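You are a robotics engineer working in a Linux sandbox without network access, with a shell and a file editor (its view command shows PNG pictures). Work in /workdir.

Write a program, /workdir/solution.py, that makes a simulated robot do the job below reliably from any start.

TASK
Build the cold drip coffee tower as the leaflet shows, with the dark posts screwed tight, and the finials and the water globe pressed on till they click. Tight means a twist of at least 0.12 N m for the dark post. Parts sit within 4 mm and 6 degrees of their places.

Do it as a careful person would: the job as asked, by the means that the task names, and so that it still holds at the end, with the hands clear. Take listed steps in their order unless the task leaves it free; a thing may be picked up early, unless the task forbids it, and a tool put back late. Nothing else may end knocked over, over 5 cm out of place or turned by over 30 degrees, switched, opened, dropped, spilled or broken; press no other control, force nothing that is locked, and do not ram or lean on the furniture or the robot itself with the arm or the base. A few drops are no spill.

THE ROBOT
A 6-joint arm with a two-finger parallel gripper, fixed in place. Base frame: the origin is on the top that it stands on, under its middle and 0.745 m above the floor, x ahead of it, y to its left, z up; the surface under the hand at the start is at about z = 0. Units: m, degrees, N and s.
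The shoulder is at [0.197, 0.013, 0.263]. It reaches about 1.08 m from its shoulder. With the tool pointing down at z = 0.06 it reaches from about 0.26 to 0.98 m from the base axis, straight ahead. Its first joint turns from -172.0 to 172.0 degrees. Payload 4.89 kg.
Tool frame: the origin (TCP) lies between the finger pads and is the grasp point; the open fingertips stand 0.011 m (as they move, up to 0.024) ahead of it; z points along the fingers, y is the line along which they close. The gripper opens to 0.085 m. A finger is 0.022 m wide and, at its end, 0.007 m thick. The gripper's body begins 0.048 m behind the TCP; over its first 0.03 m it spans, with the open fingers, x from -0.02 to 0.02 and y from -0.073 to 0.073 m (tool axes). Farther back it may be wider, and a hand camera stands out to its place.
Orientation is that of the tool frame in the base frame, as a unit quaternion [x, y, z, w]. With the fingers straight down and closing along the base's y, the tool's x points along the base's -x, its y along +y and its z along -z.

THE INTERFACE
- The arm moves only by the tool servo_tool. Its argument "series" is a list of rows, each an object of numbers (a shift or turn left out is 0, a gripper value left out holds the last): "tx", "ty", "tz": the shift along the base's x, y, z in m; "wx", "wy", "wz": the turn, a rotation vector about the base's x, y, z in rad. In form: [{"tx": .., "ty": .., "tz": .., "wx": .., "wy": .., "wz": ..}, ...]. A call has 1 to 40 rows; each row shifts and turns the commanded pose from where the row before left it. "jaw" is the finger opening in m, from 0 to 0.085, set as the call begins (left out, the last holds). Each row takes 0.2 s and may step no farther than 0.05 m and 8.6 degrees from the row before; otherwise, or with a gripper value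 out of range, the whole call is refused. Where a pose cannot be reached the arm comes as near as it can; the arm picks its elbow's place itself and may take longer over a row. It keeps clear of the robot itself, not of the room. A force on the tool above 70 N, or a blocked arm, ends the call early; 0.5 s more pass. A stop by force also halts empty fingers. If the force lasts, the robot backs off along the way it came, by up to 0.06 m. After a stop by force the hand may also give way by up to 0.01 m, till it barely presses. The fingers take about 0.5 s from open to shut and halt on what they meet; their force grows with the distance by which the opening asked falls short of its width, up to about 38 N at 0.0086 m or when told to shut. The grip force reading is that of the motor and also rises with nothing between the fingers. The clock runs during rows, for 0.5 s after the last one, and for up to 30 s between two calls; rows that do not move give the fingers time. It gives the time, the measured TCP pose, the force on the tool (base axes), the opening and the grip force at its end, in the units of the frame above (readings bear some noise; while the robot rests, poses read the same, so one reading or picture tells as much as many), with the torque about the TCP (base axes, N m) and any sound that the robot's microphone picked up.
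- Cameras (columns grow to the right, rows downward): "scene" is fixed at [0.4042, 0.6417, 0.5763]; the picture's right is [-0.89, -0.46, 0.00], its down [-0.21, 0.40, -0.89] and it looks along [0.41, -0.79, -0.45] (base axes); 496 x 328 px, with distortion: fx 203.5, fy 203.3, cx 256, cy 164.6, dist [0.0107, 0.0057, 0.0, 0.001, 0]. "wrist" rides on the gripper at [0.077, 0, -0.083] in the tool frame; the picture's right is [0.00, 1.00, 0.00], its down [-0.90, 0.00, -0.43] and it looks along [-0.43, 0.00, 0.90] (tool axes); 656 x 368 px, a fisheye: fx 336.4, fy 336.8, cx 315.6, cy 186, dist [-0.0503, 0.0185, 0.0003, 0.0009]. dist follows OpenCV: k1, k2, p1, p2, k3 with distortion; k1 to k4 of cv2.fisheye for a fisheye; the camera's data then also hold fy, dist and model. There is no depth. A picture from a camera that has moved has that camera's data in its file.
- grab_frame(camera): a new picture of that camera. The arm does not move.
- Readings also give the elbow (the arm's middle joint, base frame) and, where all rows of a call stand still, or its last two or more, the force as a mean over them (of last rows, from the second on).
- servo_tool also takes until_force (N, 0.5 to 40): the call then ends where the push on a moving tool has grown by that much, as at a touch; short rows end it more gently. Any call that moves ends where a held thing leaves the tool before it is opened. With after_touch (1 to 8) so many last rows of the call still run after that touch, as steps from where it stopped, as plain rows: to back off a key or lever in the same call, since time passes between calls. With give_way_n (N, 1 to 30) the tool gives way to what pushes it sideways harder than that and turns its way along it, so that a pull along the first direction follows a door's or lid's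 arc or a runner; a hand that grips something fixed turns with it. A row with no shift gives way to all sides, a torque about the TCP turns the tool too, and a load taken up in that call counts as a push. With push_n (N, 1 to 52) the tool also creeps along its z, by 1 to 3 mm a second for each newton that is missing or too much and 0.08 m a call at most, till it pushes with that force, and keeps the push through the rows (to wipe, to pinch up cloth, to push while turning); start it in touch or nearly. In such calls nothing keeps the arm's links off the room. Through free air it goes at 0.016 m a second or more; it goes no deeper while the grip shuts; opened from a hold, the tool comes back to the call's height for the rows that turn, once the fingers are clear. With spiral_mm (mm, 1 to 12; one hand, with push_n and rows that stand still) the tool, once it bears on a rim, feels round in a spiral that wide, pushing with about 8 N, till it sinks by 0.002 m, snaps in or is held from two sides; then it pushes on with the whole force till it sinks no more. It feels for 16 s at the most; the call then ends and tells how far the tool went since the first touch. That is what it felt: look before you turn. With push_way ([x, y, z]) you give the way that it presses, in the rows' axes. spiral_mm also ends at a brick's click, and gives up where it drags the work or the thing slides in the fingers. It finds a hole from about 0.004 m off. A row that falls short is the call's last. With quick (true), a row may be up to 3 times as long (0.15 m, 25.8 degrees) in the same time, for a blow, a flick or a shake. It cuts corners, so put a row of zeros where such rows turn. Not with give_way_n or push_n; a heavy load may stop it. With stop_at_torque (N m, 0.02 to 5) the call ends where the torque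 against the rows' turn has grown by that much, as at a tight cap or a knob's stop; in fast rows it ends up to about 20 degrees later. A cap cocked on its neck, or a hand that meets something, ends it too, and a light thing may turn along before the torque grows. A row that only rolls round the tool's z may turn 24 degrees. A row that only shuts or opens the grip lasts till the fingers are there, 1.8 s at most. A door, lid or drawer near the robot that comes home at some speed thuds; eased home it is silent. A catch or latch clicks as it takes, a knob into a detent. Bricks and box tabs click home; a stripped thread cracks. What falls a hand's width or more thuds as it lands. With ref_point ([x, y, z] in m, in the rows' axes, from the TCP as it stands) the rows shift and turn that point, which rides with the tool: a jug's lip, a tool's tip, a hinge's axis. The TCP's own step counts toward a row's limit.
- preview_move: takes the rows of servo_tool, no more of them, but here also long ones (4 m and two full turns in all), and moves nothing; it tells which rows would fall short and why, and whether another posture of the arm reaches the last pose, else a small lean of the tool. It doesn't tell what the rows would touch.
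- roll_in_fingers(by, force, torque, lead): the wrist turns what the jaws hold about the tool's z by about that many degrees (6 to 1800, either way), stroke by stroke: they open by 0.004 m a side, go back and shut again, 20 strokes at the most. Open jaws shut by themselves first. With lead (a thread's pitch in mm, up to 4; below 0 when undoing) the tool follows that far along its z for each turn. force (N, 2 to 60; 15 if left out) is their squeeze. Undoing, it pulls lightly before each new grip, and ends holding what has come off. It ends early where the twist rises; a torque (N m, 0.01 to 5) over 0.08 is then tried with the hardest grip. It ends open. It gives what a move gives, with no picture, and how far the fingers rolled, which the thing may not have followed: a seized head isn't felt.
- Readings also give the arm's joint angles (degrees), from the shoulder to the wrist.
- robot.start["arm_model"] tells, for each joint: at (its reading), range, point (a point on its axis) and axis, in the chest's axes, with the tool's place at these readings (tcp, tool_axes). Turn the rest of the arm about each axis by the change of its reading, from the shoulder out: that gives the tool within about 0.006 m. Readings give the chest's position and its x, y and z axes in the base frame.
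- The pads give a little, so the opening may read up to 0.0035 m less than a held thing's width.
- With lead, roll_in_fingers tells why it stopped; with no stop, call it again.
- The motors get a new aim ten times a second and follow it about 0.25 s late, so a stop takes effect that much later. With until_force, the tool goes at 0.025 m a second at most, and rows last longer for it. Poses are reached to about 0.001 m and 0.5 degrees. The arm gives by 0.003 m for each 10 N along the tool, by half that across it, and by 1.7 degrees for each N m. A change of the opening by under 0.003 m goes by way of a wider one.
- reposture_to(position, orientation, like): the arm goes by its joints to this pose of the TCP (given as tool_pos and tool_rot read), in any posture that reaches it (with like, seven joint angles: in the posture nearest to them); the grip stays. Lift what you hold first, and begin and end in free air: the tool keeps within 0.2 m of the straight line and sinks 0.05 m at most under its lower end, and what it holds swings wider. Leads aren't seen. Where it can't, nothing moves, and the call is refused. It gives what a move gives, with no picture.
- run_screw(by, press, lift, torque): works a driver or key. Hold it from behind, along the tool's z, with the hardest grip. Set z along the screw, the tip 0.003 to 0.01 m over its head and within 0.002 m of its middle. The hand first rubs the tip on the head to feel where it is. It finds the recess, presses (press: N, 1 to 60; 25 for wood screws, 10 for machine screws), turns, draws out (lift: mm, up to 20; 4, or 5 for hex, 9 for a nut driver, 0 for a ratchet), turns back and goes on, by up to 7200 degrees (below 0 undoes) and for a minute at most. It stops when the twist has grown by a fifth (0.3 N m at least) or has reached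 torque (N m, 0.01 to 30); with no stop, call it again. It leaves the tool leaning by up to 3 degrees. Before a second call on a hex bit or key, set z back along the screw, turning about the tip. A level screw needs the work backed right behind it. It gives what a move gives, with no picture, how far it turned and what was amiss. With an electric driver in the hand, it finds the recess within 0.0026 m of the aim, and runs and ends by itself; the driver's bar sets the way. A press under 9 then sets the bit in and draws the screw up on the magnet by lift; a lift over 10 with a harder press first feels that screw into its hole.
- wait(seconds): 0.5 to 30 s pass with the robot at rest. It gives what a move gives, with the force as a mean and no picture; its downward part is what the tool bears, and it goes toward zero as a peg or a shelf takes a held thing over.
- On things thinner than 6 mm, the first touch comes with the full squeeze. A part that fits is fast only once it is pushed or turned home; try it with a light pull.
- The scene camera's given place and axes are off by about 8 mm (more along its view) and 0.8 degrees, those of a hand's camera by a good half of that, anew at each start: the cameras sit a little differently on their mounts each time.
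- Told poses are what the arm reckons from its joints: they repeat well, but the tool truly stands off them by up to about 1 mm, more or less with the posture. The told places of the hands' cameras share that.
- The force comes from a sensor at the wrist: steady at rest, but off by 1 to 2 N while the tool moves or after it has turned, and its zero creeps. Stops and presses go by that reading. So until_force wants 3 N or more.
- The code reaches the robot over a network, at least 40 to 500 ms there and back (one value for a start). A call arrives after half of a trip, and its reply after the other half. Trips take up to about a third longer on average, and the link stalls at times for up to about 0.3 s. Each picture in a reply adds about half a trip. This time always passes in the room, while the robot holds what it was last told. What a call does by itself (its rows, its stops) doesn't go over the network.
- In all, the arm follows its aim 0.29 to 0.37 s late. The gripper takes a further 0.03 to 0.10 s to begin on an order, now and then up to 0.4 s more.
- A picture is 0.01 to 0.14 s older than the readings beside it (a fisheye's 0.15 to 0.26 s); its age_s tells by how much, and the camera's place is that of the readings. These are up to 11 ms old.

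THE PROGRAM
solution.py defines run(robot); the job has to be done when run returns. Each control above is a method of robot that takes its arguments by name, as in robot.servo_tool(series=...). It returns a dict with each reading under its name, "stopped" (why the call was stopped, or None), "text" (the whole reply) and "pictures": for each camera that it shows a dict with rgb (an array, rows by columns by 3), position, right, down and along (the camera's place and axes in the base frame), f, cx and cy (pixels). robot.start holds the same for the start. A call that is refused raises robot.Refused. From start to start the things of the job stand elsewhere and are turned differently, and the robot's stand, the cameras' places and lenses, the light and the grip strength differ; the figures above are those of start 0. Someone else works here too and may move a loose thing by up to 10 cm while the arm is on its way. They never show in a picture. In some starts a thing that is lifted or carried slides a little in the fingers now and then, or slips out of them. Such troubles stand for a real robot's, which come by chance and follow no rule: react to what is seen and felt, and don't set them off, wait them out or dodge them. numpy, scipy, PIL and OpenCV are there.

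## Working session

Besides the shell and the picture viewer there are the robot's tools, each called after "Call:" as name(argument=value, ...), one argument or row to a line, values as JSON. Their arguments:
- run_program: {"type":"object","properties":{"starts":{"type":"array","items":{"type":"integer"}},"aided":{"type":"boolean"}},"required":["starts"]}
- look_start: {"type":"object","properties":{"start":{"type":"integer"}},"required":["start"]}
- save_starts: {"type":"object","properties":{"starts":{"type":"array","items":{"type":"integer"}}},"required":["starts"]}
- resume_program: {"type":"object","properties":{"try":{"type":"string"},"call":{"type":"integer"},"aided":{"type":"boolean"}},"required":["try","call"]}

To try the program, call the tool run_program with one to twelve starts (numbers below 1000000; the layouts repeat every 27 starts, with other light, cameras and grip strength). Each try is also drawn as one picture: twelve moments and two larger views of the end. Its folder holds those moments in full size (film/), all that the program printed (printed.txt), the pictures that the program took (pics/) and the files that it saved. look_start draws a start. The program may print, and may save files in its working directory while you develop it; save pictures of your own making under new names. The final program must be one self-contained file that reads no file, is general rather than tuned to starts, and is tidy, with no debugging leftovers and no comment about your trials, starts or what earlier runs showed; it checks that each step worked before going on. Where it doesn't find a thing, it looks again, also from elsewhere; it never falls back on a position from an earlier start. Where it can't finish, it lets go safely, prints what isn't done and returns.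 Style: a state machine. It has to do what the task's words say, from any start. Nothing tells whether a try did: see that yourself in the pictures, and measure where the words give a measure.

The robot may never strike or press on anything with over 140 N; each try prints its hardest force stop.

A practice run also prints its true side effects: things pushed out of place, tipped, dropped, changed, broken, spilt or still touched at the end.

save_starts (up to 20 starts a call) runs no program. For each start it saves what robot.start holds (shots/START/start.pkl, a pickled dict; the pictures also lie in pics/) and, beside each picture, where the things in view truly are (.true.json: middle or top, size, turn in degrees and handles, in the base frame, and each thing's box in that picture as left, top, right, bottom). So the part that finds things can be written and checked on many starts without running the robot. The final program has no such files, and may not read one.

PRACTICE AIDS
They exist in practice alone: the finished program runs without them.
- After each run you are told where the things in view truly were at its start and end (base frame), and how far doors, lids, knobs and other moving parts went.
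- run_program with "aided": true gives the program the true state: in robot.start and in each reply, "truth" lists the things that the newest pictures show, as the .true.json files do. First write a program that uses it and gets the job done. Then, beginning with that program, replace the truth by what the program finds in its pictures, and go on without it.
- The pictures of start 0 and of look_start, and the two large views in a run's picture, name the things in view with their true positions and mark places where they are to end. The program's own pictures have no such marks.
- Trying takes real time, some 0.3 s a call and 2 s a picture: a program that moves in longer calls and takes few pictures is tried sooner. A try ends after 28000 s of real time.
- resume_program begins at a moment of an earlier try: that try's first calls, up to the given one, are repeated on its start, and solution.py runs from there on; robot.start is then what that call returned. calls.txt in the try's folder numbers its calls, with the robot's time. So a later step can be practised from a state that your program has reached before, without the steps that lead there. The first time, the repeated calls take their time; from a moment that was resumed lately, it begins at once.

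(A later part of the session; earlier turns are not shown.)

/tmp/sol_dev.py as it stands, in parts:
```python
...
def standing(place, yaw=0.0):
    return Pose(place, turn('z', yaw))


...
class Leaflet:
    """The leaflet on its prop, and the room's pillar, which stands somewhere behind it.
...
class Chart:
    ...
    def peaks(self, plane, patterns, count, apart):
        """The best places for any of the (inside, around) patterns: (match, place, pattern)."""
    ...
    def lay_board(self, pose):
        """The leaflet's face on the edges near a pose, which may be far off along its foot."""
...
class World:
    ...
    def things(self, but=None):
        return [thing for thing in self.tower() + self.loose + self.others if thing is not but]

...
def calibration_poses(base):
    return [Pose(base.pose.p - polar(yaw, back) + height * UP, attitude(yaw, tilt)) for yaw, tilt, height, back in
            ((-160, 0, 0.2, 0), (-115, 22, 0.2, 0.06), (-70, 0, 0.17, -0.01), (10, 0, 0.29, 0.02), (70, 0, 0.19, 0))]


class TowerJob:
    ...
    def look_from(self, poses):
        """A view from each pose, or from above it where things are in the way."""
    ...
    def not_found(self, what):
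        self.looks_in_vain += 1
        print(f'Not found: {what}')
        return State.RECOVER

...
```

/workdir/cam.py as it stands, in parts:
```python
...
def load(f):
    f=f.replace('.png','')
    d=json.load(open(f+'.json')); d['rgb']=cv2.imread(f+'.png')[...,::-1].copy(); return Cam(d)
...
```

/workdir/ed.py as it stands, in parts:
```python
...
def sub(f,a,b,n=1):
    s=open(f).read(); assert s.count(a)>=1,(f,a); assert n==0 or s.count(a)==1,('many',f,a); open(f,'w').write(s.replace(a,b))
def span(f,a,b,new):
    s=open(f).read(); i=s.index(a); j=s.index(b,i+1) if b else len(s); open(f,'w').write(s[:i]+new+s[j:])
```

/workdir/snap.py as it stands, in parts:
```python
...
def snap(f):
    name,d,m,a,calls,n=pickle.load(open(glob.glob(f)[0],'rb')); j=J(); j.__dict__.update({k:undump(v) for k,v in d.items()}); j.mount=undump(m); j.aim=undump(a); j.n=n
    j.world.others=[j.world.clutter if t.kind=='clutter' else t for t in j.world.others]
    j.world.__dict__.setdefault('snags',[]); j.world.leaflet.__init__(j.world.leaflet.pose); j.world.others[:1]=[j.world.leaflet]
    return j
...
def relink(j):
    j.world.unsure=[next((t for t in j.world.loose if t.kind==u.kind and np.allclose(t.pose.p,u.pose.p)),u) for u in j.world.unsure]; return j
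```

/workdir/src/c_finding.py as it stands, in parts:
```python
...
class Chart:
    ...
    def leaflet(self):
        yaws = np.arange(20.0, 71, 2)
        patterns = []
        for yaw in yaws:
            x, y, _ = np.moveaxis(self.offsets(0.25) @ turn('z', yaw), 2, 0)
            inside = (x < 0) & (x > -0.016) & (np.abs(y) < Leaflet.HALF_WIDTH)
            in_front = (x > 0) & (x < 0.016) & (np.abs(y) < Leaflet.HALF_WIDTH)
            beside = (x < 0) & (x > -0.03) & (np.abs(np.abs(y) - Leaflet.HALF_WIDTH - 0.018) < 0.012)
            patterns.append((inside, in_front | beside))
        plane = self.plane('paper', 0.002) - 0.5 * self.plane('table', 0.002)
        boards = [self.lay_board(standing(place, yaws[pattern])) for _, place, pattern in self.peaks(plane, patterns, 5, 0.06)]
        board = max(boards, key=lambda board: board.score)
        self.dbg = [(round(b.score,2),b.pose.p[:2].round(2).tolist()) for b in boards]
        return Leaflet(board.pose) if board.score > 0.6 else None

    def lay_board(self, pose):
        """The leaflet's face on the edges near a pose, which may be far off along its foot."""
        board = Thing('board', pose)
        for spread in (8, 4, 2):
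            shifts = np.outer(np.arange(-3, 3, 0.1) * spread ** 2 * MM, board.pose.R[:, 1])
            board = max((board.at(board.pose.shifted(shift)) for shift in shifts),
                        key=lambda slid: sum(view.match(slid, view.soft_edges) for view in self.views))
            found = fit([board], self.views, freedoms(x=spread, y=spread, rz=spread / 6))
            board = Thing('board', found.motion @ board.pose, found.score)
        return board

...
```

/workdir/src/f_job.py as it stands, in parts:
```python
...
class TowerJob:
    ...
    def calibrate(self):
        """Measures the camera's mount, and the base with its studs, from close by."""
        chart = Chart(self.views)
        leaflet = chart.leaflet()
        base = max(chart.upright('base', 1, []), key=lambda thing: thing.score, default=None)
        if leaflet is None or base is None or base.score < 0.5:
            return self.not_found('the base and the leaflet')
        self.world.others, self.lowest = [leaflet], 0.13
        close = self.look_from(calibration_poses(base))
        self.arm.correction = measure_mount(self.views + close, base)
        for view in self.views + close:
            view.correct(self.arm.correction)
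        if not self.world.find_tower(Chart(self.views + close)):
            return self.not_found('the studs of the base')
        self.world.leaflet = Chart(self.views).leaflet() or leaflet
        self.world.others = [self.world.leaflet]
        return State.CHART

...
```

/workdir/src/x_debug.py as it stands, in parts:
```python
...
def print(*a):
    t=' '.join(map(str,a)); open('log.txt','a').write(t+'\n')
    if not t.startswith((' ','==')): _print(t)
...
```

```bash
cd /workdir && cat src/b_vision.py; cat t53.py t48.py snap.py t31.py ed.py
```

```text
# ---------------------------------------------------------------- vision

CAMERA_MOUNT = Pose((0.077, 0, -0.0828),
                    np.array([(0, 1, 0), (-0.9026, 0, -0.4305), (-0.4305, 0, 0.9026)]).T)
SEE_THROUGH = ('leaflet', 'rack', 'clutter')


def on_table(along, across):
    """A place given along and across the table, which runs aslant in front of the robot."""
    return polar(-45, along) + polar(45, across)


def sample(image, pixels):
    """The image's values at these pixels, interpolated; zero outside it."""
    flat = np.asarray(pixels, np.float32).reshape(-1, 2)
    padded = np.resize(flat, (-(-max(len(flat), 1) // 512), 512, 2))
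    values = cv2.remap(image, padded, None, cv2.INTER_LINEAR).reshape(-1, *image.shape[2:])
    return values[:len(flat)].reshape(np.shape(pixels)[:-1] + image.shape[2:])


def fingertip_advance(width):
    """How far the fingertips stand ahead of the TCP at that opening."""
    return 0.011 + 0.057 * (np.sqrt(1 - ((width / 2 - 0.0055) / 0.057) ** 2) - np.cos(np.radians(40)))


def edge_tensor(colour):
    """The colour gradient's structure tensor (xx, xy, yy), with hue weighing more than shade."""
    grey = colour.mean(2, keepdims=True)
    image = cv2.GaussianBlur(grey + 2 * (colour - grey), (0, 0), 0.7)
    dx = cv2.Scharr(image, -1, 1, 0) / 32
    dy = cv2.Scharr(image, -1, 0, 1) / 32
    return np.dstack([(dx * dx).mean(2), (dx * dy).mean(2), (dy * dy).mean(2)])


def edge_field(tensor, faint=0.025):
    """Edge strength from 0 to 1, as a vector of twice the edge normal's angle."""
    xx, xy, yy = np.moveaxis(tensor, 2, 0)
    return np.dstack([xx - yy, 2 * xy]) / (xx + yy + faint ** 2)[..., None]


def camera_pose(picture):
    left, _, right = np.linalg.svd(np.array([picture[axis] for axis in ('right', 'down', 'along')]).T)
    return Pose(picture['position'], left @ right)


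class View:
    """A wrist picture with its camera, the tool's pose and the opening when it was taken."""

    def __init__(self, picture, width, correction=Pose(), mount=CAMERA_MOUNT):
        self.told = camera_pose(picture)
        self.tool = self.told @ mount.inverse()
        self.focal = np.array([picture['f'], picture['fy']])
        self.centre = np.array([picture['cx'], picture['cy']])
        self.lens = np.r_[picture['dist'][::-1], 1]
        self.width = width
        self.rgb = picture['rgb']
        self.correct(correction)
        self.white = 255 / self.table_colour()
        self.colour = self.rgb * (self.white / 255)
        self.tensor = edge_tensor(self.colour)
        self.edges = edge_field(self.tensor)
        self.soft_edges = cv2.GaussianBlur(self.edges, (0, 0), 2)

    def correct(self, correction):
        """Applies the measured error of the camera's mount, and masks the fingers anew."""
        self.camera = self.told @ correction
        self.free = np.zeros(self.rgb.shape[:2], np.float32)
        self.free[3:-3, 3:-3] = 1
        tip, pad = fingertip_advance(self.width), self.width / 2
        blocks = [(0.012, -0.0005, 0.009, 0.001, -0.04), (0.012, 0.002, 0.017, -0.018, -0.04),
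                  (0.021, -0.002, 0.032, -0.035, -0.06)]
        for side, (half, inner, outer, front, back) in itertools.product((-1, 1), blocks):
            box = itertools.product((-half, half), (side * (pad + inner), side * (pad + outer)),
                                    (tip + front, tip + back))
            self.mask(self.tool(list(box)))

    def mask(self, points):
        """Leaves out the part of the picture that these points span."""
        cv2.fillConvexPoly(self.free, cv2.convexHull(self.project(points).round().astype(np.int32)), 0)

    def table_colour(self):
        """The middling near-grey colour along the middle of the table."""
        spots = self.project(on_table(*np.mgrid[0:1:0.008, 0.2:0.45:0.008]))
        pixels = np.float32(sample(self.rgb, spots[sample(self.free, spots) > 0.99])) + 1
        greyish = pixels[np.ptp(np.log(pixels), axis=1) < 0.35]
        return np.median(greyish, axis=0) if len(greyish) > 20 else np.float32([140, 140, 140])

    def project(self, points, camera=None):
        local = (camera or self.camera).local(points)
        off_axis = np.hypot(local[..., 0], local[..., 1]) + 1e-12
        angle = np.minimum(np.arctan2(off_axis, local[..., 2]), 1.6)
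        scale = angle * np.polyval(self.lens, angle ** 2) / off_axis
        return local[..., :2] * scale[..., None] * self.focal + self.centre

    def sight(self, pixels):
        """The directions of these pixels' rays, in the camera's axes."""
        flat = (pixels - self.centre) / self.focal
        angle = bent = np.linalg.norm(flat, axis=-1, keepdims=True)
        for _ in range(6):
            angle = bent / np.polyval(self.lens, angle ** 2)
        return np.concatenate([unit(flat) * np.sin(angle), np.cos(angle)], -1)

    def outline(self, thing, others=()):
        """The edge points of a thing that this view should show, with their normals in it."""
        eye = self.camera.p
        points, tangents = thing.shape.contour(thing.pose.local(eye))
        points, tangents = thing.pose(points), tangents @ thing.pose.R.T
        pixels = self.project(points)
        along = self.project(points + MM * tangents) - pixels
        shown = sample(self.free, pixels) > 0.99
        sight = unit(thing.middle - eye)
        for other in others:
            aside = np.linalg.norm(np.cross(other.middle - eye, sight))
            if other is not thing and shown.any() and aside < other.extent + thing.extent:
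                hull = other.shape.hull + np.array([0, 0, 1.5, 1, 0]) * MM
                shown[shown] = ~ray_hits(other.pose.local(points[shown]), other.pose.local(eye), hull)
        return points[shown], unit(along[shown])[:, ::-1] * [1, -1]

    def agreement(self, pixels, normals, edges=None):
        """From -1 to 1: how well an edge with that normal shows at each pixel."""
        doubled = np.stack([normals[:, 0] ** 2 - normals[:, 1] ** 2, 2 * normals[:, 0] * normals[:, 1]], -1)
        return (sample(self.edges if edges is None else edges, pixels) * doubled).sum(-1)

    def match(self, thing, edges=None):
        """How well a thing's outline lies on the picture's edges."""
        points, normals = self.outline(thing)
        return self.agreement(self.project(points), normals, edges).sum() / max(len(points), 12)

    def nearest_edges(self, pixels, normals, reach):
        """The distance along each normal to the likeliest edge, and that edge's weight."""
        steps = np.arange(-reach - 1, reach + 1.01, 0.5)
        tensors = sample(self.tensor, pixels[:, None] + steps[:, None] * normals[:, None])
        nx, ny = normals.T[:, :, None]
        slope = np.sqrt(np.maximum(tensors[..., 0] * nx * nx + 2 * tensors[..., 1] * nx * ny
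                                   + tensors[..., 2] * ny * ny, 0))
        before, here, after = slope[:, :-4], slope[:, 2:-2], slope[:, 4:]
        peaks = (here >= slope[:, 1:-3]) & (here > slope[:, 3:-1]) & (2 * here > before + after)
        best = np.argmax(peaks * here * np.exp(-(steps[2:-2] / reach) ** 2), axis=1)
        before, here, after, found = (a[np.arange(len(best)), best] for a in (before, here, after, peaks))
        fine = np.clip(0.5 * (after - before) / np.maximum(2 * here - before - after, 1e-6), -0.5, 0.5)
        offsets = steps[2:-2][best] + fine
        weights = self.agreement(pixels + offsets[:, None] * normals, normals)
        return offsets, found * np.maximum(weights, 0) ** 2


def freedoms(axes=np.eye(3), **spreads):
    """The ways a pose may be off, as twists of one spread: x, y, z in mm, rx, ry, rz in degrees."""
    twists = np.zeros((len(spreads), 6))
    for twist, (name, spread) in zip(twists, spreads.items()):
        axis = axes[:, 'xyz'.index(name[-1])]
        twist[:] = np.r_[0 * axis, np.radians(spread) * axis] if name[0] == 'r' else np.r_[spread * MM * axis, 0 * axis]
    return twists


@dataclass
class Fit:
    motion: Pose
    score: float
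    points: int


def fit(things, views, twists, others=(), pivot=None):
    """The motion, of up to some 2.5 spreads along the twists, that lays things on the views' edges."""
    pivot = things[0].middle if pivot is None else pivot
    others = [other for other in others if other not in things and other.kind not in SEE_THROUGH]

    def linearise(amounts):
        motion = Pose().twisted(amounts @ twists, pivot)
        moved = [thing.at(motion @ thing.pose) for thing in things]
        for view in views:
            outlines = [view.outline(thing, [*others, *moved]) for thing in moved]
            points, normals = (np.vstack(part) for part in zip(*outlines))
            pixels = view.project(points)
            moves = twists[:, None, :3] + np.cross(twists[:, None, 3:], points - motion(pivot))
            yield view, pixels, normals, (view.project(points + 0.01 * moves) - pixels) / 0.01

    amounts = np.zeros(len(twists))
    seen = [entry for entry in linearise(amounts) if len(entry[1])]
    if sum(len(entry[1]) for entry in seen) < 12:
        return Fit(Pose(), 0.0, 0)

    swing = np.max([np.linalg.norm(slopes, axis=2).mean(1) for *_, slopes in seen], axis=0)
    counts = np.ceil(2.5 * swing / 1.5)
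    while np.prod(2 * counts + 1) > 6000:
        counts[np.argmax(counts)] -= 1
    trials = np.stack(np.meshgrid(*[np.linspace(-2.5, 2.5, 2 * int(n) + 1) for n in counts]), -1)
    trials = trials.reshape(-1, len(twists))
    blur = float(np.clip(np.max(2.5 * swing / counts) / 2, 0.7, 3))
    total, used = 0, 0
    for view, pixels, normals, slopes in seen:
        some = slice(None, None, 1 + len(pixels) // 100)
        moved = pixels[some] + np.tensordot(trials, slopes[:, some], 1)
        total = total + view.agreement(moved, normals[some], cv2.GaussianBlur(view.edges, (0, 0), blur)).sum(1)
        used += moved.shape[1]
    amounts = trials[np.argmax(total / used - 0.008 * (trials ** 2).sum(1))]

    for reach in (2 * blur + 1.5, 3.0, 2.5, 2.0, 2.0, 1.5):
        normal, pull = np.eye(len(twists)), -amounts
        for view, pixels, normals, slopes in linearise(amounts):
            if len(pixels):
                offsets, weights = view.nearest_edges(pixels, normals, reach)
                rows = (slopes * normals).sum(2)
                weighted = rows * weights / (1 + (2.5 * offsets / reach) ** 2) / 3
                normal, pull = normal + weighted @ rows.T, pull + weighted @ offsets
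        amounts = amounts + np.linalg.solve(normal, pull)
    marks = np.concatenate([view.agreement(pixels, normals) for view, pixels, normals, _ in linearise(amounts)])
    return Fit(Pose().twisted(amounts @ twists, pivot), float(marks.sum() / max(len(marks), 12)), len(marks))


def nearest_views(views, place, count=5):
    """The views that show a place from closest by."""
    return sorted(views, key=lambda view: np.linalg.norm(view.camera.p - place)
                  - sample(view.free, view.project(place)))[:count]


def locate(thing, views, others, spread):
    """The fit of a thing on the table that may be off by a few times the spread (mm)."""
    turning = {'rz': min(spread + 1, 4)} if thing.shape.symmetry else {}
    if thing.lying:
        turning = {'rz': np.degrees(0.8 * spread * MM / thing.extent)}
    return fit([thing], nearest_views(views, thing.middle), freedoms(x=spread, y=spread, **turning), others)


def follow_load(load, view, doubtful):
    """The load as it sits in the fingers now: it may have slid down there, or even turned."""
    held = load.at(view.tool @ load.pose)
    lowered = max((held.at(held.pose.shifted(-drop * MM * UP)) for drop in range(-4, 18)), key=view.match)
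    best = fit([lowered], [view], freedoms(z=0.5))
    pose, to_beat = best.motion @ lowered.pose, best.score + (0.03 if doubtful else 0.08) + 4 / max(best.points, 1)
    if np.linalg.norm(pose.p - held.pose.p) < 1.5 * MM:
        pose = held.pose
    axes = turn('z', view.tool.yaw)
    ways = [freedoms(axes, x=1.5, z=2.5, ry=5), freedoms(axes, x=0.7, y=1, z=1.5, rz=6)]
    for start, twists in itertools.product((lowered, held), ways if load.shape.symmetry else ways[:1]):
        askew = fit([start], [view], twists, pivot=view.tool((0, 0, fingertip_advance(view.width) - 0.005)))
        if askew.score > to_beat:
            pose, to_beat = askew.motion @ start.pose, askew.score
    return load.at(view.tool.inverse() @ pose)


def measure_mount(views, thing):
    """The error of the camera's mount, from spots that several views share.

    These tell little of the camera's height, so that is set by a thing that stands on the table.
    """
    sift = cv2.SIFT_create(contrastThreshold=0.02, enable_precise_upscale=True)
    features = []
    for view in views:
        spots, marks = sift.detectAndCompute(cv2.cvtColor(view.rgb, cv2.COLOR_RGB2GRAY),
                                             cv2.erode(view.free, np.ones((9, 9))).astype(np.uint8))
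        if len(spots) > 1:
            features.append((view.told, view.sight(np.array([spot.pt for spot in spots])), marks))
    pairs = []
    for (told_a, rays_a, marks_a), (told_b, rays_b, marks_b) in itertools.combinations(features, 2):
        matches = np.array([(best.queryIdx, best.trainIdx) for best, second
                            in cv2.BFMatcher().knnMatch(marks_a, marks_b, k=2)
                            if best.distance < 0.7 * second.distance]).reshape(-1, 2).astype(int)
        pairs.append((told_a, rays_a[matches[:, 0]], told_b, rays_b[matches[:, 1]]))

    def correction(error, depth):
        """Shifts the camera along the tool's axes (mm) and turns it (mrad)."""
        return Pose(np.r_[error[:2], depth] * MM @ CAMERA_MOUNT.R,
                    Rotation.from_rotvec(error[2:] * MM).as_matrix())

    def misses(error, depth):
        result, mount = [error / 30], correction(error, depth)
        for told_a, rays_a, told_b, rays_b in pairs:
            a, b = told_a @ mount, told_b @ mount
            u, v, between = rays_a @ a.R.T, rays_b @ b.R.T, unit(b.p - a.p)
            plane_u, plane_v = np.cross(between, u), np.cross(between, v)
            result.append((plane_u * v).sum(1) / np.sqrt((plane_u ** 2 + plane_v ** 2).sum(1))
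                          * views[0].focal[0])
        return np.concatenate(result)

    error, depth = np.zeros(5), 0.0
    for scale, spread in ((2.0, 5), (0.5, 2), (0.3, 1), (0.3, 1)):
        error = least_squares(misses, error, loss='cauchy', f_scale=scale, args=(depth,)).x
        for view in views:
            view.correct(correction(error, depth))
        pose = fit([thing], views, freedoms(x=spread, y=spread, z=spread, rz=2)).motion @ thing.pose
        depth += pose.p[2] / MM
        thing = thing.at(pose.shifted(-pose.p[2] * UP))
    return correction(error, depth)
# first chart under other exposures: t53.py level dirs
from snap import *
from vw import lv,rundir
import vw
def relit(d,n,level,corr):
    x=pickle.load(open('%s/v%03d.pkl'%(d,n),'rb')); pic=x['pic']; pic['rgb']=cv2.imdecode(x['png'],1)
    mk=lambda: View(pic,x['width'],corr,Pose(*x['tool']).inverse()@camera_pose(pic))
    if level:
        g=level*(1+.04*(n-3))/mk().table_colour()[1]; pic['rgb']=np.uint8(np.clip(pic['rgb']*float(g)+.5,0,255))
    return mk()
def check(d,level):
    j=relink(snap(sorted(glob.glob(d+'/s*INSPECT.pkl'))[0])); old=j.world
    if d.endswith('112'): level=0
    c=Chart([relit(d,n,level,Pose()) for n in range(1,6)]); lf=c.leaflet()
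    b=max(c.upright('base',1,[]),key=lambda t:t.score,default=None)
    V=[relit(d,n,level,j.mount) for n in range(1,6)]
    w=World(); w.leaflet=Chart(V).leaflet() or lf or old.leaflet; w.others=[w.leaflet]; w.base=old.base
    w.review(V); w.search(V,[],None,None)
    bad=[(t.kind,round(float(t.score),2),t.pose.p[:2].round(3).tolist()) for t in w.loose if min([np.linalg.norm(t.pose.p-o.pose.p) for o in old.loose if o.kind==t.kind]+[9])>.004]
    usable=(w.ground>.02).sum()/max((old.ground>.02).sum(),1); clut=(w.clutter.gaps==0).sum()/max((old.clutter.gaps==0).sum(),1)
    print(d[-3:],level,'leaf',lf and '%.0f'%(np.linalg.norm(w.leaflet.pose.p-old.leaflet.pose.p)*1000),[s for s,p in getattr(c,'dbg',[])],'base %.2f'%(b.score if b else 0),'miss',w.missing(None),'bad',bad,'low',[(t.kind,round(float(t.score),2)) for t in w.loose if t.score<.85],'gr %.2f cl %.2f'%(usable,clut),flush=True)
    return w,V
if __name__=='__main__':
    for d in sys.argv[2:]: check(d,int(sys.argv[1]))
from t31 import *
j=relink(snap('runs/030_start113/s0569_CHOOSE*')); w=j.world; g=[t for t in w.loose if t.kind=='valve'][0]
print(g.pose.p.round(3),g.pose.yaw,g.pose.lean,w.base.pose.p.round(3),len(w.snags))
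for pu in('mount','stand','lay'):
    G=grasps(g,pu); print(pu,len(G),len(w.picks(g,pu,w.things(g))))
    for gr in G[:(30 if pu=='lay' else 3):3]: p=g.pose@gr.hand; print('   ',show(p),why(Body(w.things(g),[],gr.opening),p,()))
from dev import *
import sol_dev
def undump(o):
    if isinstance(o,list): return [undump(a) for a in o]
    if isinstance(o,dict) and o.get('#')=='img': return cv2.imdecode(o['png'],0)/1000
    if isinstance(o,dict) and '#' in o:
        c=getattr(sol_dev,o['#']); r=c.__new__(c); r.__dict__.update({k:undump(v) for k,v in o.items() if k!='#'}); return r
    return o
class J: pass
def snap(f):
    name,d,m,a,calls,n=pickle.load(open(glob.glob(f)[0],'rb')); j=J(); j.__dict__.update({k:undump(v) for k,v in d.items()}); j.mount=undump(m); j.aim=undump(a); j.n=n
    j.world.others=[j.world.clutter if t.kind=='clutter' else t for t in j.world.others]
    j.world.__dict__.setdefault('snags',[]); j.world.leaflet.__init__(j.world.leaflet.pose); j.world.others[:1]=[j.world.leaflet]
    return j
def show(p):
    l,roll,ok=posture(p.p[None],p.R[None])
    span=np.linalg.norm(l[0,15]-SHOULDER); ok=ok.round(3)
    return '%s yaw %.0f tilt %.0f roll %.0f span %.3f %s'%(p.p.round(3),p.yaw,np.degrees(np.arctan2(-p.R[2,0],-p.R[2,2])),roll[0],span,ok[0])
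def relink(j):
    j.world.unsure=[next((t for t in j.world.loose if t.kind==u.kind and np.allclose(t.pose.p,u.pose.p)),u) for u in j.world.unsure]; return j
from snap import *
def why(b,p,touch=None,floor=0):
    out=[]
    for t in [None]+b.things:
        bb=Body([t] if t else [],[],0); bb.balls,bb.ends,bb.hand=b.balls,b.ends,b.hand
        c=bb.clearance([p],touch,floor)[0]
        if c<.03: out.append((t.kind if t else 'self',round(float(c),3)))
    return sorted(out,key=lambda x:x[1])[:3]
if __name__=='__main__':
    j=snap('runs/024_start4/s0287_C*'); w=j.world; g=[t for t in w.loose if t.kind=='glass'][0]
    print([(o.kind,round(float(o.distance(thing_balls(g)[:,:3]).min()),3)) for o in w.things(g) if o.distance(g.middle)<.15])
    for pu in('mount','stand','lay'):
        G=grasps(g,pu); print(pu,len(G),len(w.picks(g,pu,w.things(g))))
        for gr in G[:4]: p=g.pose@gr.hand; print('   ',show(p),why(Body(w.things(g),[],gr.opening),p,()))
    j=snap('runs/024_start17/s0589_S*'); w=j.world; b=Body(w.things(),[],.085); print(show(j.aim),why(b,j.aim),[show(p) for p in b.column(j.aim)])
    j=snap('runs/024_start17/s0587_S*'); print(show(j.aim))
    j=snap('runs/024_start12/s0629_R*'); print(show(j.aim), [show(s) for s in j.world.snags], show(j.stand))
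    j=snap(sorted(glob.glob('runs/024_start12/s06[012]*_CARRY*'))[-1]); w=j.world; print(show(j.aim)); b=Body(w.things(),[],.028,j.load)
    st=w.seat_stand(w.done,Grasp(j.load.pose.inverse(),.028),w.things()).tool.shifted(UP*.052); print([show(p) for p in b.route(j.aim,st,0)])
A,B,C,D,E,F,X=['/workdir/src/%s.py'%n for n in 'a_geometry b_vision c_finding d_planning e_arm f_job x_debug'.split()]
def sub(f,a,b,n=1):
    s=open(f).read(); assert s.count(a)>=1,(f,a); assert n==0 or s.count(a)==1,('many',f,a); open(f,'w').write(s.replace(a,b))
def span(f,a,b,new):
    s=open(f).read(); i=s.index(a); j=s.index(b,i+1) if b else len(s); open(f,'w').write(s[:i]+new+s[j:])
```

```bash
cd /workdir && python - <<'EOF'
from ed import *
span(C,"        boards = [self.lay_board(","    def lay_board","""        guesses = [standing(place, yaws[pattern]) for _, place, pattern in self.peaks(plane, patterns, 3, 0.06)]
        board = max(map(self.lay_board, guesses), key=lambda board: board.score)
        return Leaflet(board.pose) if board.score > 0.45 else None

""")
sub(F,"""        close = self.look_from(calibration_poses(base))
""","""        close = self.look_from(calibration_poses(base))
        if len(close) < 3:
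            self.lowest = 0.3
            return self.not_found('room for a close look at the base')
""")
EOF
awk 'length>120{print FILENAME": "FNR}' src/*.py; cat src/x_debug.py | head -130; cat build.sh resume.sh; time python t48.py
```

```text
src/x_debug.py: 5
src/x_debug.py: 21
src/x_debug.py: 29
src/x_debug.py: 30
src/x_debug.py: 31
src/x_debug.py: 37
src/x_debug.py: 40
src/x_debug.py: 44
src/x_debug.py: 56
src/x_debug.py: 58
src/x_debug.py: 62
src/x_debug.py: 66
src/x_debug.py: 70
src/x_debug.py: 71
src/x_debug.py: 82
src/x_debug.py: 86
src/x_debug.py: 99
src/x_debug.py: 107
src/x_debug.py: 121


# ================= development only
import pickle, time, traceback
_NAMES={'tower base':'base','coffee carafe':'carafe','wide ring plate':'ring plate','grounds glass':'glass','ceramic filter':'filter','drip dish':'dish','drip valve':'valve','globe lid':'lid','brass finial':'finial','water globe':'globe'}
_D=dict(n=0,state='',calls=0,truth=None,job=None,quiet=False,time=0)
_print=print
def print(*a):
    t=' '.join(map(str,a)); open('log.txt','a').write(t+'\n')
    if not t.startswith((' ','==')): _print(t)
def _r(a,k=1): return '['+' '.join('%.*f'%(k,x) for x in np.ravel(a))+']'
class _Robot:
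    def __init__(s,r): s.r=r; s.start=r.start; s.Refused=r.Refused
    def __getattr__(s,name):
        def call(**k):
            rep=getattr(s.r,name)(**k); _D['calls']+=1
            if _D['calls']>1500: raise RuntimeError('call cap')
            if name=='grab_frame': _D['truth']=rep.get('truth'); _D['pic']=rep['pictures'][k['camera']]
            else:
                _D['time']=rep['time']
                if rep.get('heard') or name=='roll_in_fingers' or (rep['stopped'] and 'force on the tool ch' not in rep['stopped']): print('   !',name,rep.get('heard'),rep['stopped'],rep.get('fingers rolled',''),rep['force'],rep['width'])
                _D['rep']=rep
            return rep
        return call
_look=Arm.look
def _look2(s):
    v=_look(s); _D['n']+=1; j=_D['job']; v.n=_D['n']
    pic=dict(_D['pic']); pic['rgb']=None
    pickle.dump(dict(pic=pic,width=s.width,mount=(s.correction.p,s.correction.R),tool=(v.tool.p,v.tool.R),truth=_D['truth'],state=_D['state'],done=j.world.done,calls=_D['calls'],
      things=[(t.kind,t.pose.p,t.pose.R) for t in j.world.things() if t.kind!='clutter'],load=j.load and (j.load.kind,j.load.pose.p,j.load.pose.R),
      target=j.transfer and (j.transfer.thing.kind,j.transfer.thing.pose.p,j.transfer.thing.pose.R),png=cv2.imencode('.png',v.rgb)[1]),open('v%03d.pkl'%_D['n'],'wb'))
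    return v
Arm.look=_look2
_fit=fit
def fit(things,views,twists,others=(),pivot=None):
    f=_fit(things,views,twists,others,pivot)
    if not _D['quiet'] and (_D['state'] not in ('CHART','CALIBRATE','INSPECT') or things[0].kind=='base' and len(things)>1):
        t=things[-1]; p=t.middle if pivot is None else pivot; ax=turn('z',heading(views[0].tool.R[:,1])-90)
        rv=np.degrees(Rotation.from_matrix(f.motion.R).as_rotvec())
        tr=[x for x in _D['truth'] or [] if _NAMES.get(x['name'],x['name'])==things[0].kind and 'plate' not in things[0].kind]; e=''
        if tr:
            m=f.motion(things[0].middle); d=min((m-x['centre'] for x in tr),key=np.linalg.norm)
            if np.linalg.norm(d)<.02: e='err'+_r(d*1000)
        print('    fit v%d %s x%d dof%d score %.2f n%d d%s r%s %s'%(views[0].n,things[0].kind,len(things),len(twists),f.score,f.points,_r((f.motion(p)-p)@ax*1000),_r(rv@ax),e))
    return f
_gone=World.gone
def _gone2(s,view,held=()):
    _D['quiet']=True; r=_gone(s,view,held); _D['quiet']=False; return r
World.gone=_gone2
_follow=follow_load
def follow_load(load,view,doubtful):
    _D['quiet']=True; r=_follow(load,view,doubtful); _D['quiet']=False
    a,b=(t.at(view.tool@t.pose) for t in (load,r)); e=''
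    tr=[x for x in _D['truth'] or [] if _NAMES.get(x['name'],x['name'])==load.kind]
    if tr:
        x=min(tr,key=lambda x:np.linalg.norm(b.middle-x['centre'])); e='err'+_r((b.middle-x['centre'])*1000)+' size'+_r(x['size'],3)
    d=np.linalg.norm(r.pose.p-load.pose.p)
    print('    %s v%d match %.2f -> %.2f'%('SLID' if d>1e-4 else 'held',view.n,view.match(a),view.match(b)),_r((r.pose.p-load.pose.p)*1000),'lean %.1f'%(a.pose.inverse()@b.pose).lean,e)
    return r
_feel=Arm.feel
def _feel2(s,goal,force,step=0.002):
    e0=s.pose.p-goal.p; r=_feel(s,goal,force,step); print('    feel',force,'from',_r(e0*1000),'to',_r((s.pose.p-goal.p)*1000),'F',_D['rep']['force'],'w',s.width); return r
Arm.feel=_feel2
_wipe=Arm.wipe
def _wipe2(s,stroke,force):
    p=s.pose.p; _wipe(s,stroke,force); print('    wipe',_r(stroke*1000),'went',_r((s.pose.p-p)*1000),'F',_D['rep']['force'],_D['rep']['stopped'])
Arm.wipe=_wipe2
def _dump(o):
    if isinstance(o,(list,tuple)): return [_dump(a) for a in o]
    if type(o).__name__ in('Pose','Thing','Leaflet','World','Transfer','Grasp','Stand','Clutter'): return {'#':type(o).__name__,**{k:_dump(v) for k,v in o.__dict__.items()}}
    if isinstance(o,np.ndarray) and o.size>1000: return {'#':'img','png':cv2.imencode('.png',np.uint8(np.clip(o*1000,0,255)))[1]}
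    return o
def _undump(o):
    if isinstance(o,list): return [_undump(a) for a in o]
    if isinstance(o,dict) and o.get('#')=='img': return cv2.imdecode(o['png'],0)/1000
    if isinstance(o,dict) and '#' in o:
        c=globals()[o['#']]; r=c.__new__(c); r.__dict__.update({k:_undump(v) for k,v in o.items() if k!='#'}); return r
    return o
_SNAP=None
def _snap(s,name):
    d={k:_dump(v) for k,v in s.__dict__.items() if k not in('robot','arm','views')}; d['_mounts']=s.arm.mounts[:10]
    pickle.dump((name,d,_dump(s.arm.correction),_dump(s.arm.aim),_D['calls'],_D['n']),open('s%04d_%s.pkl'%(_D['calls'],name),'wb'))
def _restore(j):
    import base64,zlib
    name,d,m,a,_D['calls'],_D['n']=pickle.loads(zlib.decompress(base64.b64decode(_SNAP)))
    j.__dict__.update({k:_undump(v) for k,v in d.items()}); j.arm.correction=_undump(m); j.arm.mounts=list(getattr(j,'_mounts',[])); j.arm.aim=_undump(a)
    w=j.world; w.others=[w.clutter if t.kind=='clutter' else t for t in w.others]
    w.unsure=[t for t in w.loose if any(t.kind==u.kind and np.allclose(t.pose.p,u.pose.p) for u in w.unsure)]
    if j.transfer:
        for t in j.world.loose:
            if t.kind==j.transfer.thing.kind and np.allclose(t.pose.p,j.transfer.thing.pose.p): j.transfer.thing=t
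    real=TowerJob.survey
    def first(s): TowerJob.survey=real; return State[name]
    TowerJob.survey=first
def _wrap(name):
    f=getattr(TowerJob,name.lower())
    def g(s):
        _D['state']=name; _D['job']=s; t=s.transfer
        if name=='APPROACH': print('== step',s.world.done,t.thing.kind,_r(t.thing.pose.p,3),'tilt %.0f skew %.0f'%(np.degrees(np.arctan2(-t.grasp.hand.R[2,0],-t.grasp.hand.R[2,2])),t.grasp.skew),'spot '+_r(t.spot.p,3)+' lean %.0f'%t.spot.lean if t.spot else '','LYING %.0f'%t.thing.pose.lean if t.thing.lying else '','call',_D['calls'],'t',_D['time'])
        elif name in('SURVEY','RECOVER','LEAVE','AIM','INSPECT'): print('  ',name,'call',_D['calls'],'t',_D['time'])
        if name in('INSPECT','CHOOSE','AIM','SURVEY','CARRY','RECOVER','INSERT','APPROACH'): _snap(s,name)
        try: r=f(s)
        except Setback: raise
        except Exception as e:
            if 'call cap' in str(e): raise SystemExit('call cap')
            print('FAULT',traceback.format_exc()); raise
        if name=='CHART' or name=='INSPECT' and r is State.INSPECT: print('   found',len(s.world.loose),'of',len(STEPS)-s.world.done,[(t.kind,round(float(t.score),2)) for t in s.world.loose+s.world.others if getattr(t,'score',1)<.92],[(t.kind,_r(t.middle,3),round(float(t.pose.lean)),round(float(t.pose.yaw)),round(float(t.score),2)) for t in s.world.loose if t.lying or t in s.world.unsure],'mount',_r(s.arm.correction.p*1000),_r(np.mean(s.arm.mounts[:10],0)[:3]*1000))
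        if name=='NUDGE': print('    nudged',[_r(k*1000) for k in t.strokes])
        if name=='GRASP': print('    gripped',s.arm.width,_D['rep']['finger_force'],'load',_r(s.load.pose.p*1000))
        return r
    setattr(TowerJob,name.lower(),g)
for _s in State:
    if _s is not State.DONE: _wrap(_s.name)
def run(robot):
    t=time.time()
    try:
        j=TowerJob(_Robot(robot))
        if _SNAP: _restore(j)
        j.run()
    except (Exception,SystemExit): print(traceback.format_exc())
    import resource; print('real time %.0f cpu %.0f calls %d MB %d'%(time.time()-t,time.process_time(),_D['calls'],resource.getrusage(0).ru_maxrss/1e3))
#!/bin/bash
# ./build.sh [final]
cd /workdir
if [ "$1" = final ]; then cat src/[a-w]_*.py > solution.py; else cat src/[a-x]_*.py $1 > solution.py; fi
python -c "import ast;ast.parse(open('solution.py').read())" && wc -l solution.py
#!/bin/bash
# ./resume.sh runs/NNN_startK/s0123_STATE.pkl [extra.py] : builds solution.py that goes on from that snapshot
cd /workdir; ./build.sh $2; python -c "
import sys,base64,zlib
print('_SNAP=%r'%base64.b64encode(zlib.compress(open('$1','rb').read())))" >> solution.py
[ 0.813 -0.134  0.002] 161.30368317839316 67.81416462104097 [ 0.652 -0.185  0.   ] 0
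mount 11 0
    [ 0.765 -0.118  0.022] yaw 161 tilt -66 roll 179 span 0.497 -0.005 [('self', -1.0), ('base', -1.0), ('studs', -1.0)]
stand 17 0
    [ 0.765 -0.118  0.022] yaw 161 tilt -66 roll 179 span 0.497 -0.005 [('self', -1.0), ('base', -1.0), ('studs', -1.0)]
lay 84 0
    [ 0.775 -0.122  0.035] yaw 161 tilt 0 roll 178 span 0.613 -0.004 [('self', -1.0), ('base', -1.0), ('studs', -1.0)]
    [ 0.777 -0.122  0.035] yaw -19 tilt -6 roll -2 span 0.642 0.172 [('finial', -0.013), ('valve plate', -0.009), ('finial', -0.005)]
    [ 0.772 -0.121  0.035] yaw 161 tilt -12 roll 178 span 0.561 -0.004 [('self', -1.0), ('base', -1.0), ('studs', -1.0)]
    [ 0.772 -0.121  0.035] yaw -19 tilt 12 roll -2 span 0.561 0.172 [('valve plate', -0.039), ('finial', -0.039), ('finial', -0.036)]
    [ 0.781 -0.124  0.034] yaw 161 tilt 18 roll 179 span 0.700 -0.005 [('self', -1.0), ('base', -1.0), ('studs', -1.0)]
    [ 0.784 -0.125  0.033] yaw -19 tilt -24 roll -1 span 0.730 0.085 [('block', -0.009), ('finial', -0.005), ('pale post', 0.009)]
    [ 0.768 -0.119  0.032] yaw 161 tilt -30 roll 178 span 0.502 -0.004 [('self', -1.0), ('base', -1.0), ('studs', -1.0)]
    [ 0.768 -0.119  0.032] yaw -19 tilt 30 roll -2 span 0.502 0.172 [('valve plate', -0.024), ('finial', -0.02), ('pale post', -0.017)]
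    [ 0.788 -0.126  0.031] yaw 161 tilt 36 roll 179 span 0.789 -0.005 [('self', -1.0), ('base', -1.0), ('studs', -1.0)]
    [ 0.79  -0.127  0.029] yaw -19 tilt -42 roll -1 span 0.817 -0.002 [('self', -1.0), ('base', -1.0), ('studs', -1.0)]
real	0m1.094s
user	0m0.946s
sys	0m0.147s
```

```bash
cd /workdir && python - <<'EOF'
import pickle,glob
s=pickle.load(open(sorted(glob.glob('shots/*/start.pkl'))[0],'rb'))
import pprint; pprint.pprint(s['arm_model'],width=160)
EOF
python vw.py 2>&1 | head -5; ls runs/030_start113 | tail -30; grep -n "nudg\|step 1[0-9]" runs/030_start113/log.txt | head -40
```

```text
{'at': [-84.64, -9.7, 0.0, 125.06, 115.4, 90.0, -84.67],
 'axis': [[0.0, 0.0, 1.0],
          [0.9956, 0.0934, 0.0],
          [0.0, 0.0, 0.0],
          [0.9956, 0.0934, 0.0],
          [-0.9956, -0.0934, 0.0],
          [-0.0934, 0.9956, -0.0007],
          [0.0001, -0.0007, -1.0]],
 'point': [[0.06, 0.0, 0.0],
           [0.1974, 0.0129, 0.0],
           [0.1974, 0.0129, 0.0],
           [0.0603, 0.0719, 0.419],
           [0.0934, -0.2807, 0.251],
           [0.2198, -0.2689, 0.251],
           [0.2291, -0.3685, 0.1511]],
 'range': [[-170.0, 170.0], [-95.0, 112.0], [0.0, 0.0], [2.0, 164.0], [-66.0, 273.0], [-170.0, 170.0], [-175.0, 175.0]],
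 'slides': [False, False, False, False, False, False, False],
 'tcp': [0.2292, -0.3686, 0.0091],
 'tool_axes': [[-1.0, -0.0005, -0.0001], [-0.0005, 1.0, -0.0007], [0.0001, -0.0007, -1.0]]}
Traceback (most recent call last):
  File "/workdir/vw.py", line 27, in <module>
    mont(ims,int(o.get('c',2)),1,'pics/m1.png')
    ~~~~^^^^^^^^^^^^^^^^^^^^^^^^^^^^^^^^^^^^^^^
  File "/workdir/mont.py", line 4, in mont
v200.pkl
v201.pkl
v202.pkl
v203.pkl
v204.pkl
v205.pkl
v206.pkl
v207.pkl
v208.pkl
v209.pkl
v210.pkl
v211.pkl
v212.pkl
v213.pkl
v214.pkl
v215.pkl
v216.pkl
v217.pkl
v218.pkl
v219.pkl
v220.pkl
v221.pkl
v222.pkl
v223.pkl
v224.pkl
v225.pkl
v226.pkl
v227.pkl
v228.pkl
v229.pkl
161:== step 10 pale post [0.835 -0.483 0.020] tilt 8 skew 0   call 314 t 773.3
174:== step 11 valve plate [0.690 0.025 0.000] tilt -0 skew 0   call 337 t 806.5
187:== step 12 finial [0.488 0.171 0.000] tilt -0 skew 0   call 363 t 842.3
207:== step 13 finial [0.475 0.270 0.000] tilt -0 skew 0   call 414 t 908.2
222:== step 14 finial [0.318 0.118 0.000] tilt 8 skew 0   call 440 t 949.1
237:== step 15 valve [0.988 -0.209 0.000] tilt 16 skew 0   call 466 t 991.2
252:== step 15 valve [0.812 -0.135 0.002] tilt -60 skew 0 spot [0.837 -0.134 0.002] lean 68 LYING 68 call 510 t 1058.1
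257:    nudged ['[25.0 0.4 0.0]']
260:== step 15 valve [0.813 -0.133 0.002] tilt 60 skew 0 spot [0.861 -0.148 0.002] lean 68 LYING 68 call 523 t 1090.0
265:    nudged ['[47.7 -15.1 -0.0]']
276:== step 15 valve [0.813 -0.134 0.002] tilt 59 skew 0 spot [0.860 -0.150 0.002] lean 68 LYING 68 call 569 t 1164.2
281:    nudged ['[47.4 -16.0 -0.0]']
292:== step 15 valve [0.814 -0.135 0.002] tilt 65 skew 0 spot [0.861 -0.151 0.002] lean 69 LYING 69 call 617 t 1250.1
297:    nudged ['[47.3 -16.2 -0.0]']
308:== step 15 valve [0.814 -0.136 0.002] tilt 64 skew 0 spot [0.862 -0.152 0.002] lean 69 LYING 69 call 664 t 1336.5
313:    nudged ['[47.4 -16.0 -0.0]']
324:== step 15 valve [0.815 -0.136 0.002] tilt 62 skew 0 spot [0.862 -0.152 0.002] lean 69 LYING 69 call 711 t 1421.5
329:    nudged ['[47.3 -16.2 -0.0]']
340:== step 15 valve [0.816 -0.138 0.002] tilt -180 skew 0 spot [0.811 -0.153 0.002] lean 69 LYING 69 call 758 t 1506.2
347:    nudged ['[-3.5 -10.4 0.0]', '[-7.1 -20.8 0.0]']
350:== step 15 valve [0.811 -0.148 0.002] tilt 180 skew 0 spot [0.809 -0.164 0.002] lean 69 LYING 69 call 779 t 1548.3
357:    nudged ['[-1.7 -10.9 0.0]', '[-3.4 -21.7 0.0]']
360:== step 15 valve [0.808 -0.159 0.002] tilt -63 skew 0 spot [0.833 -0.159 0.002] lean 69 LYING 69 call 801 t 1580.0
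365:    nudged ['[25.0 0.0 0.0]']
376:== step 15 valve [0.808 -0.159 0.002] tilt -62 skew 0 spot [0.833 -0.160 0.002] lean 69 LYING 69 call 847 t 1649.5
381:    nudged ['[25.0 -0.2 -0.0]']
392:== step 15 valve [0.808 -0.159 0.002] tilt -58 skew 0 spot [0.833 -0.159 0.002] lean 68 LYING 68 call 893 t 1729.0
397:    nudged ['[25.0 -0.1 -0.0]']
408:== step 15 valve [0.808 -0.159 0.002] tilt -59 skew 0 spot [0.833 -0.159 0.002] lean 68 LYING 68 call 940 t 1809.5
413:    nudged ['[25.0 -0.2 -0.0]']
424:== step 15 valve [0.809 -0.159 0.001] tilt -59 skew 0 spot [0.834 -0.159 0.001] lean 68 LYING 68 call 986 t 1889.3
429:    nudged ['[25.0 -0.3 -0.0]']
440:== step 15 valve [0.809 -0.159 0.002] tilt -62 skew 0 spot [0.834 -0.159 0.002] lean 69 LYING 69 call 1032 t 1968.6
445:    nudged ['[25.0 -0.3 -0.0]']
456:== step 15 valve [0.809 -0.159 0.002] tilt -64 skew 0 spot [0.834 -0.159 0.002] lean 69 LYING 69 call 1080 t 2050.8
461:    nudged ['[25.0 -0.3 -0.0]']
472:== step 15 valve [0.809 -0.159 0.002] tilt -61 skew 0 spot [0.834 -0.159 0.002] lean 68 LYING 68 call 1126 t 2129.9
477:    nudged ['[25.0 -0.3 -0.0]']
```

```bash
cd /workdir && ls runs/030_start113/film; sed -n 237,292p runs/030_start113/log.txt | cut -c1-220; python - <<'EOF'
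from t31 import *
j=relink(snap('runs/030_start113/s0569_CHOOSE*')); w=j.world
for t in w.things():
    if t.kind not in('clutter',): print(t.kind,t.pose.p.round(3),round(float(t.pose.yaw)))
print(j.n)
EOF
```

```text
00_0s.png
01_35s.png
02_72s.png
03_112s.png
04_359s.png
05_564s.png
06_699s.png
07_957s.png
08_1317s.png
09_1703s.png
10_1889s.png
11_2165s.png
== step 15 valve [0.988 -0.209 0.000] tilt 16 skew 0   call 466 t 991.2
    fit v79 valve x1 dof2 score 0.76 n124 d[-0.5 0.5 0.0] r[0.0 0.0 0.0] 
    fit v79 valve x1 dof2 score 0.76 n124 d[-0.5 0.5 0.0] r[0.0 0.0 0.0] 
    feel 6 from [-0.3 0.0 37.4] to [-0.1 -0.1 0.3] F [0.2, -0.1, -0.1] w 0.0504
    fit v80 valve x1 dof2 score 0.58 n103 d[0.3 1.5 0.0] r[0.0 0.0 0.0] 
    gripped 0.0275 40.7 load [9.2 -0.1 55.9]
   ! servo_tool thud stopped in row 11: the held thing left the tool; the commanded pose is now the measured one  [0.9, 0.9, 2.9] 0.0
CARRY: the valve is not in the fingers
   RECOVER call 479 t 1011.4
   SURVEY call 480 t 1012.9
    fit v81 base x15 dof3 score 0.76 n5840 d[0.5 0.8 0.0] r[0.0 0.0 0.2] 
   found 3 of 3 [] [('valve', '[0.788 -0.135 0.012]', 67, -179, 1.06)] mount [4.2 2.0 1.7] [-0.1 -0.4 0.6]
   INSPECT call 496 t 1031.0
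   found 3 of 3 [] [('valve', '[0.788 -0.135 0.011]', 68, -179, 1.11)] mount [4.2 2.0 1.7] [-0.1 -0.4 0.6]
   INSPECT call 510 t 1058.1
== step 15 valve [0.812 -0.135 0.002] tilt -60 skew 0 spot [0.837 -0.134 0.002] lean 68 LYING 68 call 510 t 1058.1
    fit v90 valve x1 dof3 score 0.70 n107 d[0.0 0.7 0.0] r[0.0 0.0 0.1] 
    fit v90 valve x1 dof3 score 0.70 n108 d[0.0 0.7 0.0] r[0.0 0.0 0.1] 
    feel 3 from [-0.3 0.3 14.5] to [-0.6 0.7 -0.1] F [0.0, 0.1, 0.3] w 0.0
    wipe [25.0 0.4 0.0] went [24.7 -0.8 -17.5] F [-0.1, 0.0, 0.3] None
    nudged ['[25.0 0.4 0.0]']
    fit v91 valve x1 dof3 score 0.01 n113 d[-3.7 2.3 0.0] r[0.0 0.0 -2.6] 
    fit v91 valve x1 dof3 score 0.71 n135 d[-11.6 -21.8 0.0] r[0.0 0.0 -18.4] 
== step 15 valve [0.813 -0.133 0.002] tilt 60 skew 0 spot [0.861 -0.148 0.002] lean 68 LYING 68 call 523 t 1090.0
    fit v92 valve x1 dof3 score 0.62 n87 d[-0.2 -0.2 0.0] r[0.0 0.0 -0.3] 
    fit v92 valve x1 dof3 score 0.63 n87 d[-0.3 -0.2 0.0] r[0.0 0.0 0.1] 
    feel 3 from [-0.3 0.3 15.7] to [0.5 0.4 1.7] F [-0.1, 0.2, -0.5] w 0.0
    wipe [47.7 -15.1 -0.0] went [46.9 -15.7 -21.4] F [-2.4, 1.2, 3.2] None
    nudged ['[47.7 -15.1 -0.0]']
    fit v93 valve x1 dof3 score 0.06 n132 d[0.5 -1.9 0.0] r[0.0 0.0 -0.4] 
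    fit v93 valve x1 dof3 score 0.07 n140 d[1.2 -5.7 0.0] r[0.0 0.0 5.5] 
CHECK: the valve is not seen as it was
   RECOVER call 537 t 1115.4
   SURVEY call 538 t 1117.1
    fit v94 base x15 dof3 score 0.75 n5823 d[-0.0 -0.0 0.0] r[0.0 0.0 0.0] 
   found 3 of 3 [] [('valve', '[0.790 -0.126 0.012]', 67, 162, 1.08)] mount [4.2 2.0 1.7] [-0.1 -0.4 0.6]
   INSPECT call 554 t 1136.0
   found 3 of 3 [] [('valve', '[0.790 -0.127 0.011]', 68, 161, 1.09)] mount [4.2 2.0 1.7] [-0.1 -0.4 0.6]
   INSPECT call 569 t 1164.2
== step 15 valve [0.813 -0.134 0.002] tilt 59 skew 0 spot [0.860 -0.150 0.002] lean 68 LYING 68 call 569 t 1164.2
    fit v103 valve x1 dof3 score 0.61 n90 d[-0.4 0.9 0.0] r[0.0 0.0 0.0] 
    fit v103 valve x1 dof3 score 0.62 n89 d[-0.6 0.8 0.0] r[0.0 0.0 1.3] 
    feel 3 from [-0.8 -0.3 14.8] to [0.5 -0.6 1.8] F [0.1, -0.3, 0.6] w 0.0
    wipe [47.4 -16.0 -0.0] went [46.4 -15.0 -21.8] F [-2.0, 1.0, 3.6] None
    nudged ['[47.4 -16.0 -0.0]']
    fit v104 valve x1 dof3 score 0.03 n132 d[0.7 -0.3 0.0] r[0.0 0.0 0.2] 
    fit v104 valve x1 dof3 score 0.08 n131 d[-1.2 -6.3 0.0] r[0.0 0.0 0.6] 
CHECK: the valve is not seen as it was
   RECOVER call 585 t 1201.9
   SURVEY call 586 t 1203.6
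    fit v105 base x15 dof3 score 0.75 n5805 d[-0.2 0.0 0.0] r[0.0 0.0 -0.0] 
   found 3 of 3 [] [('valve', '[0.791 -0.127 0.012]', 67, 161, 1.07)] mount [4.2 2.0 1.7] [-0.1 -0.4 0.6]
   INSPECT call 602 t 1222.2
   found 3 of 3 [] [('valve', '[0.791 -0.127 0.011]', 69, 161, 1.1)] mount [4.2 2.0 1.7] [-0.1 -0.4 0.6]
   INSPECT call 617 t 1250.1
== step 15 valve [0.814 -0.135 0.002] tilt 65 skew 0 spot [0.861 -0.151 0.002] lean 69 LYING 69 call 617 t 1250.1
base [ 0.652 -0.185  0.   ] 100
studs [ 0.652 -0.185  0.   ] 100
dark post [ 0.64  -0.122  0.024] 100
dark post [ 0.603 -0.226  0.024] 100
dark post [ 0.712 -0.207  0.024] 100
carafe [ 0.652 -0.185  0.024] 100
ring plate [ 0.652 -0.185  0.116] 100
glass [ 0.652 -0.185  0.118] 100
filter [ 0.652 -0.185  0.13 ] 100
dish [ 0.652 -0.185  0.181] 100
pale post [ 0.64  -0.122  0.126] 100
pale post [ 0.603 -0.226  0.126] 100
pale post [ 0.712 -0.207  0.126] 100
valve plate [ 0.652 -0.185  0.23 ] 100
finial [ 0.64  -0.122  0.24 ] 100
finial [ 0.603 -0.226  0.24 ] 100
finial [ 0.712 -0.207  0.24 ] 100
lid [0.597 0.024 0.   ] 0
globe [ 0.312 -0.031  0.   ] 0
valve [ 0.813 -0.134  0.002] 161
leaflet [ 0.536 -0.285  0.   ] 40
block [ 0.81 -0.08  0.  ] 0
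rack [ 0.823 -0.417  0.   ] 127
102
```

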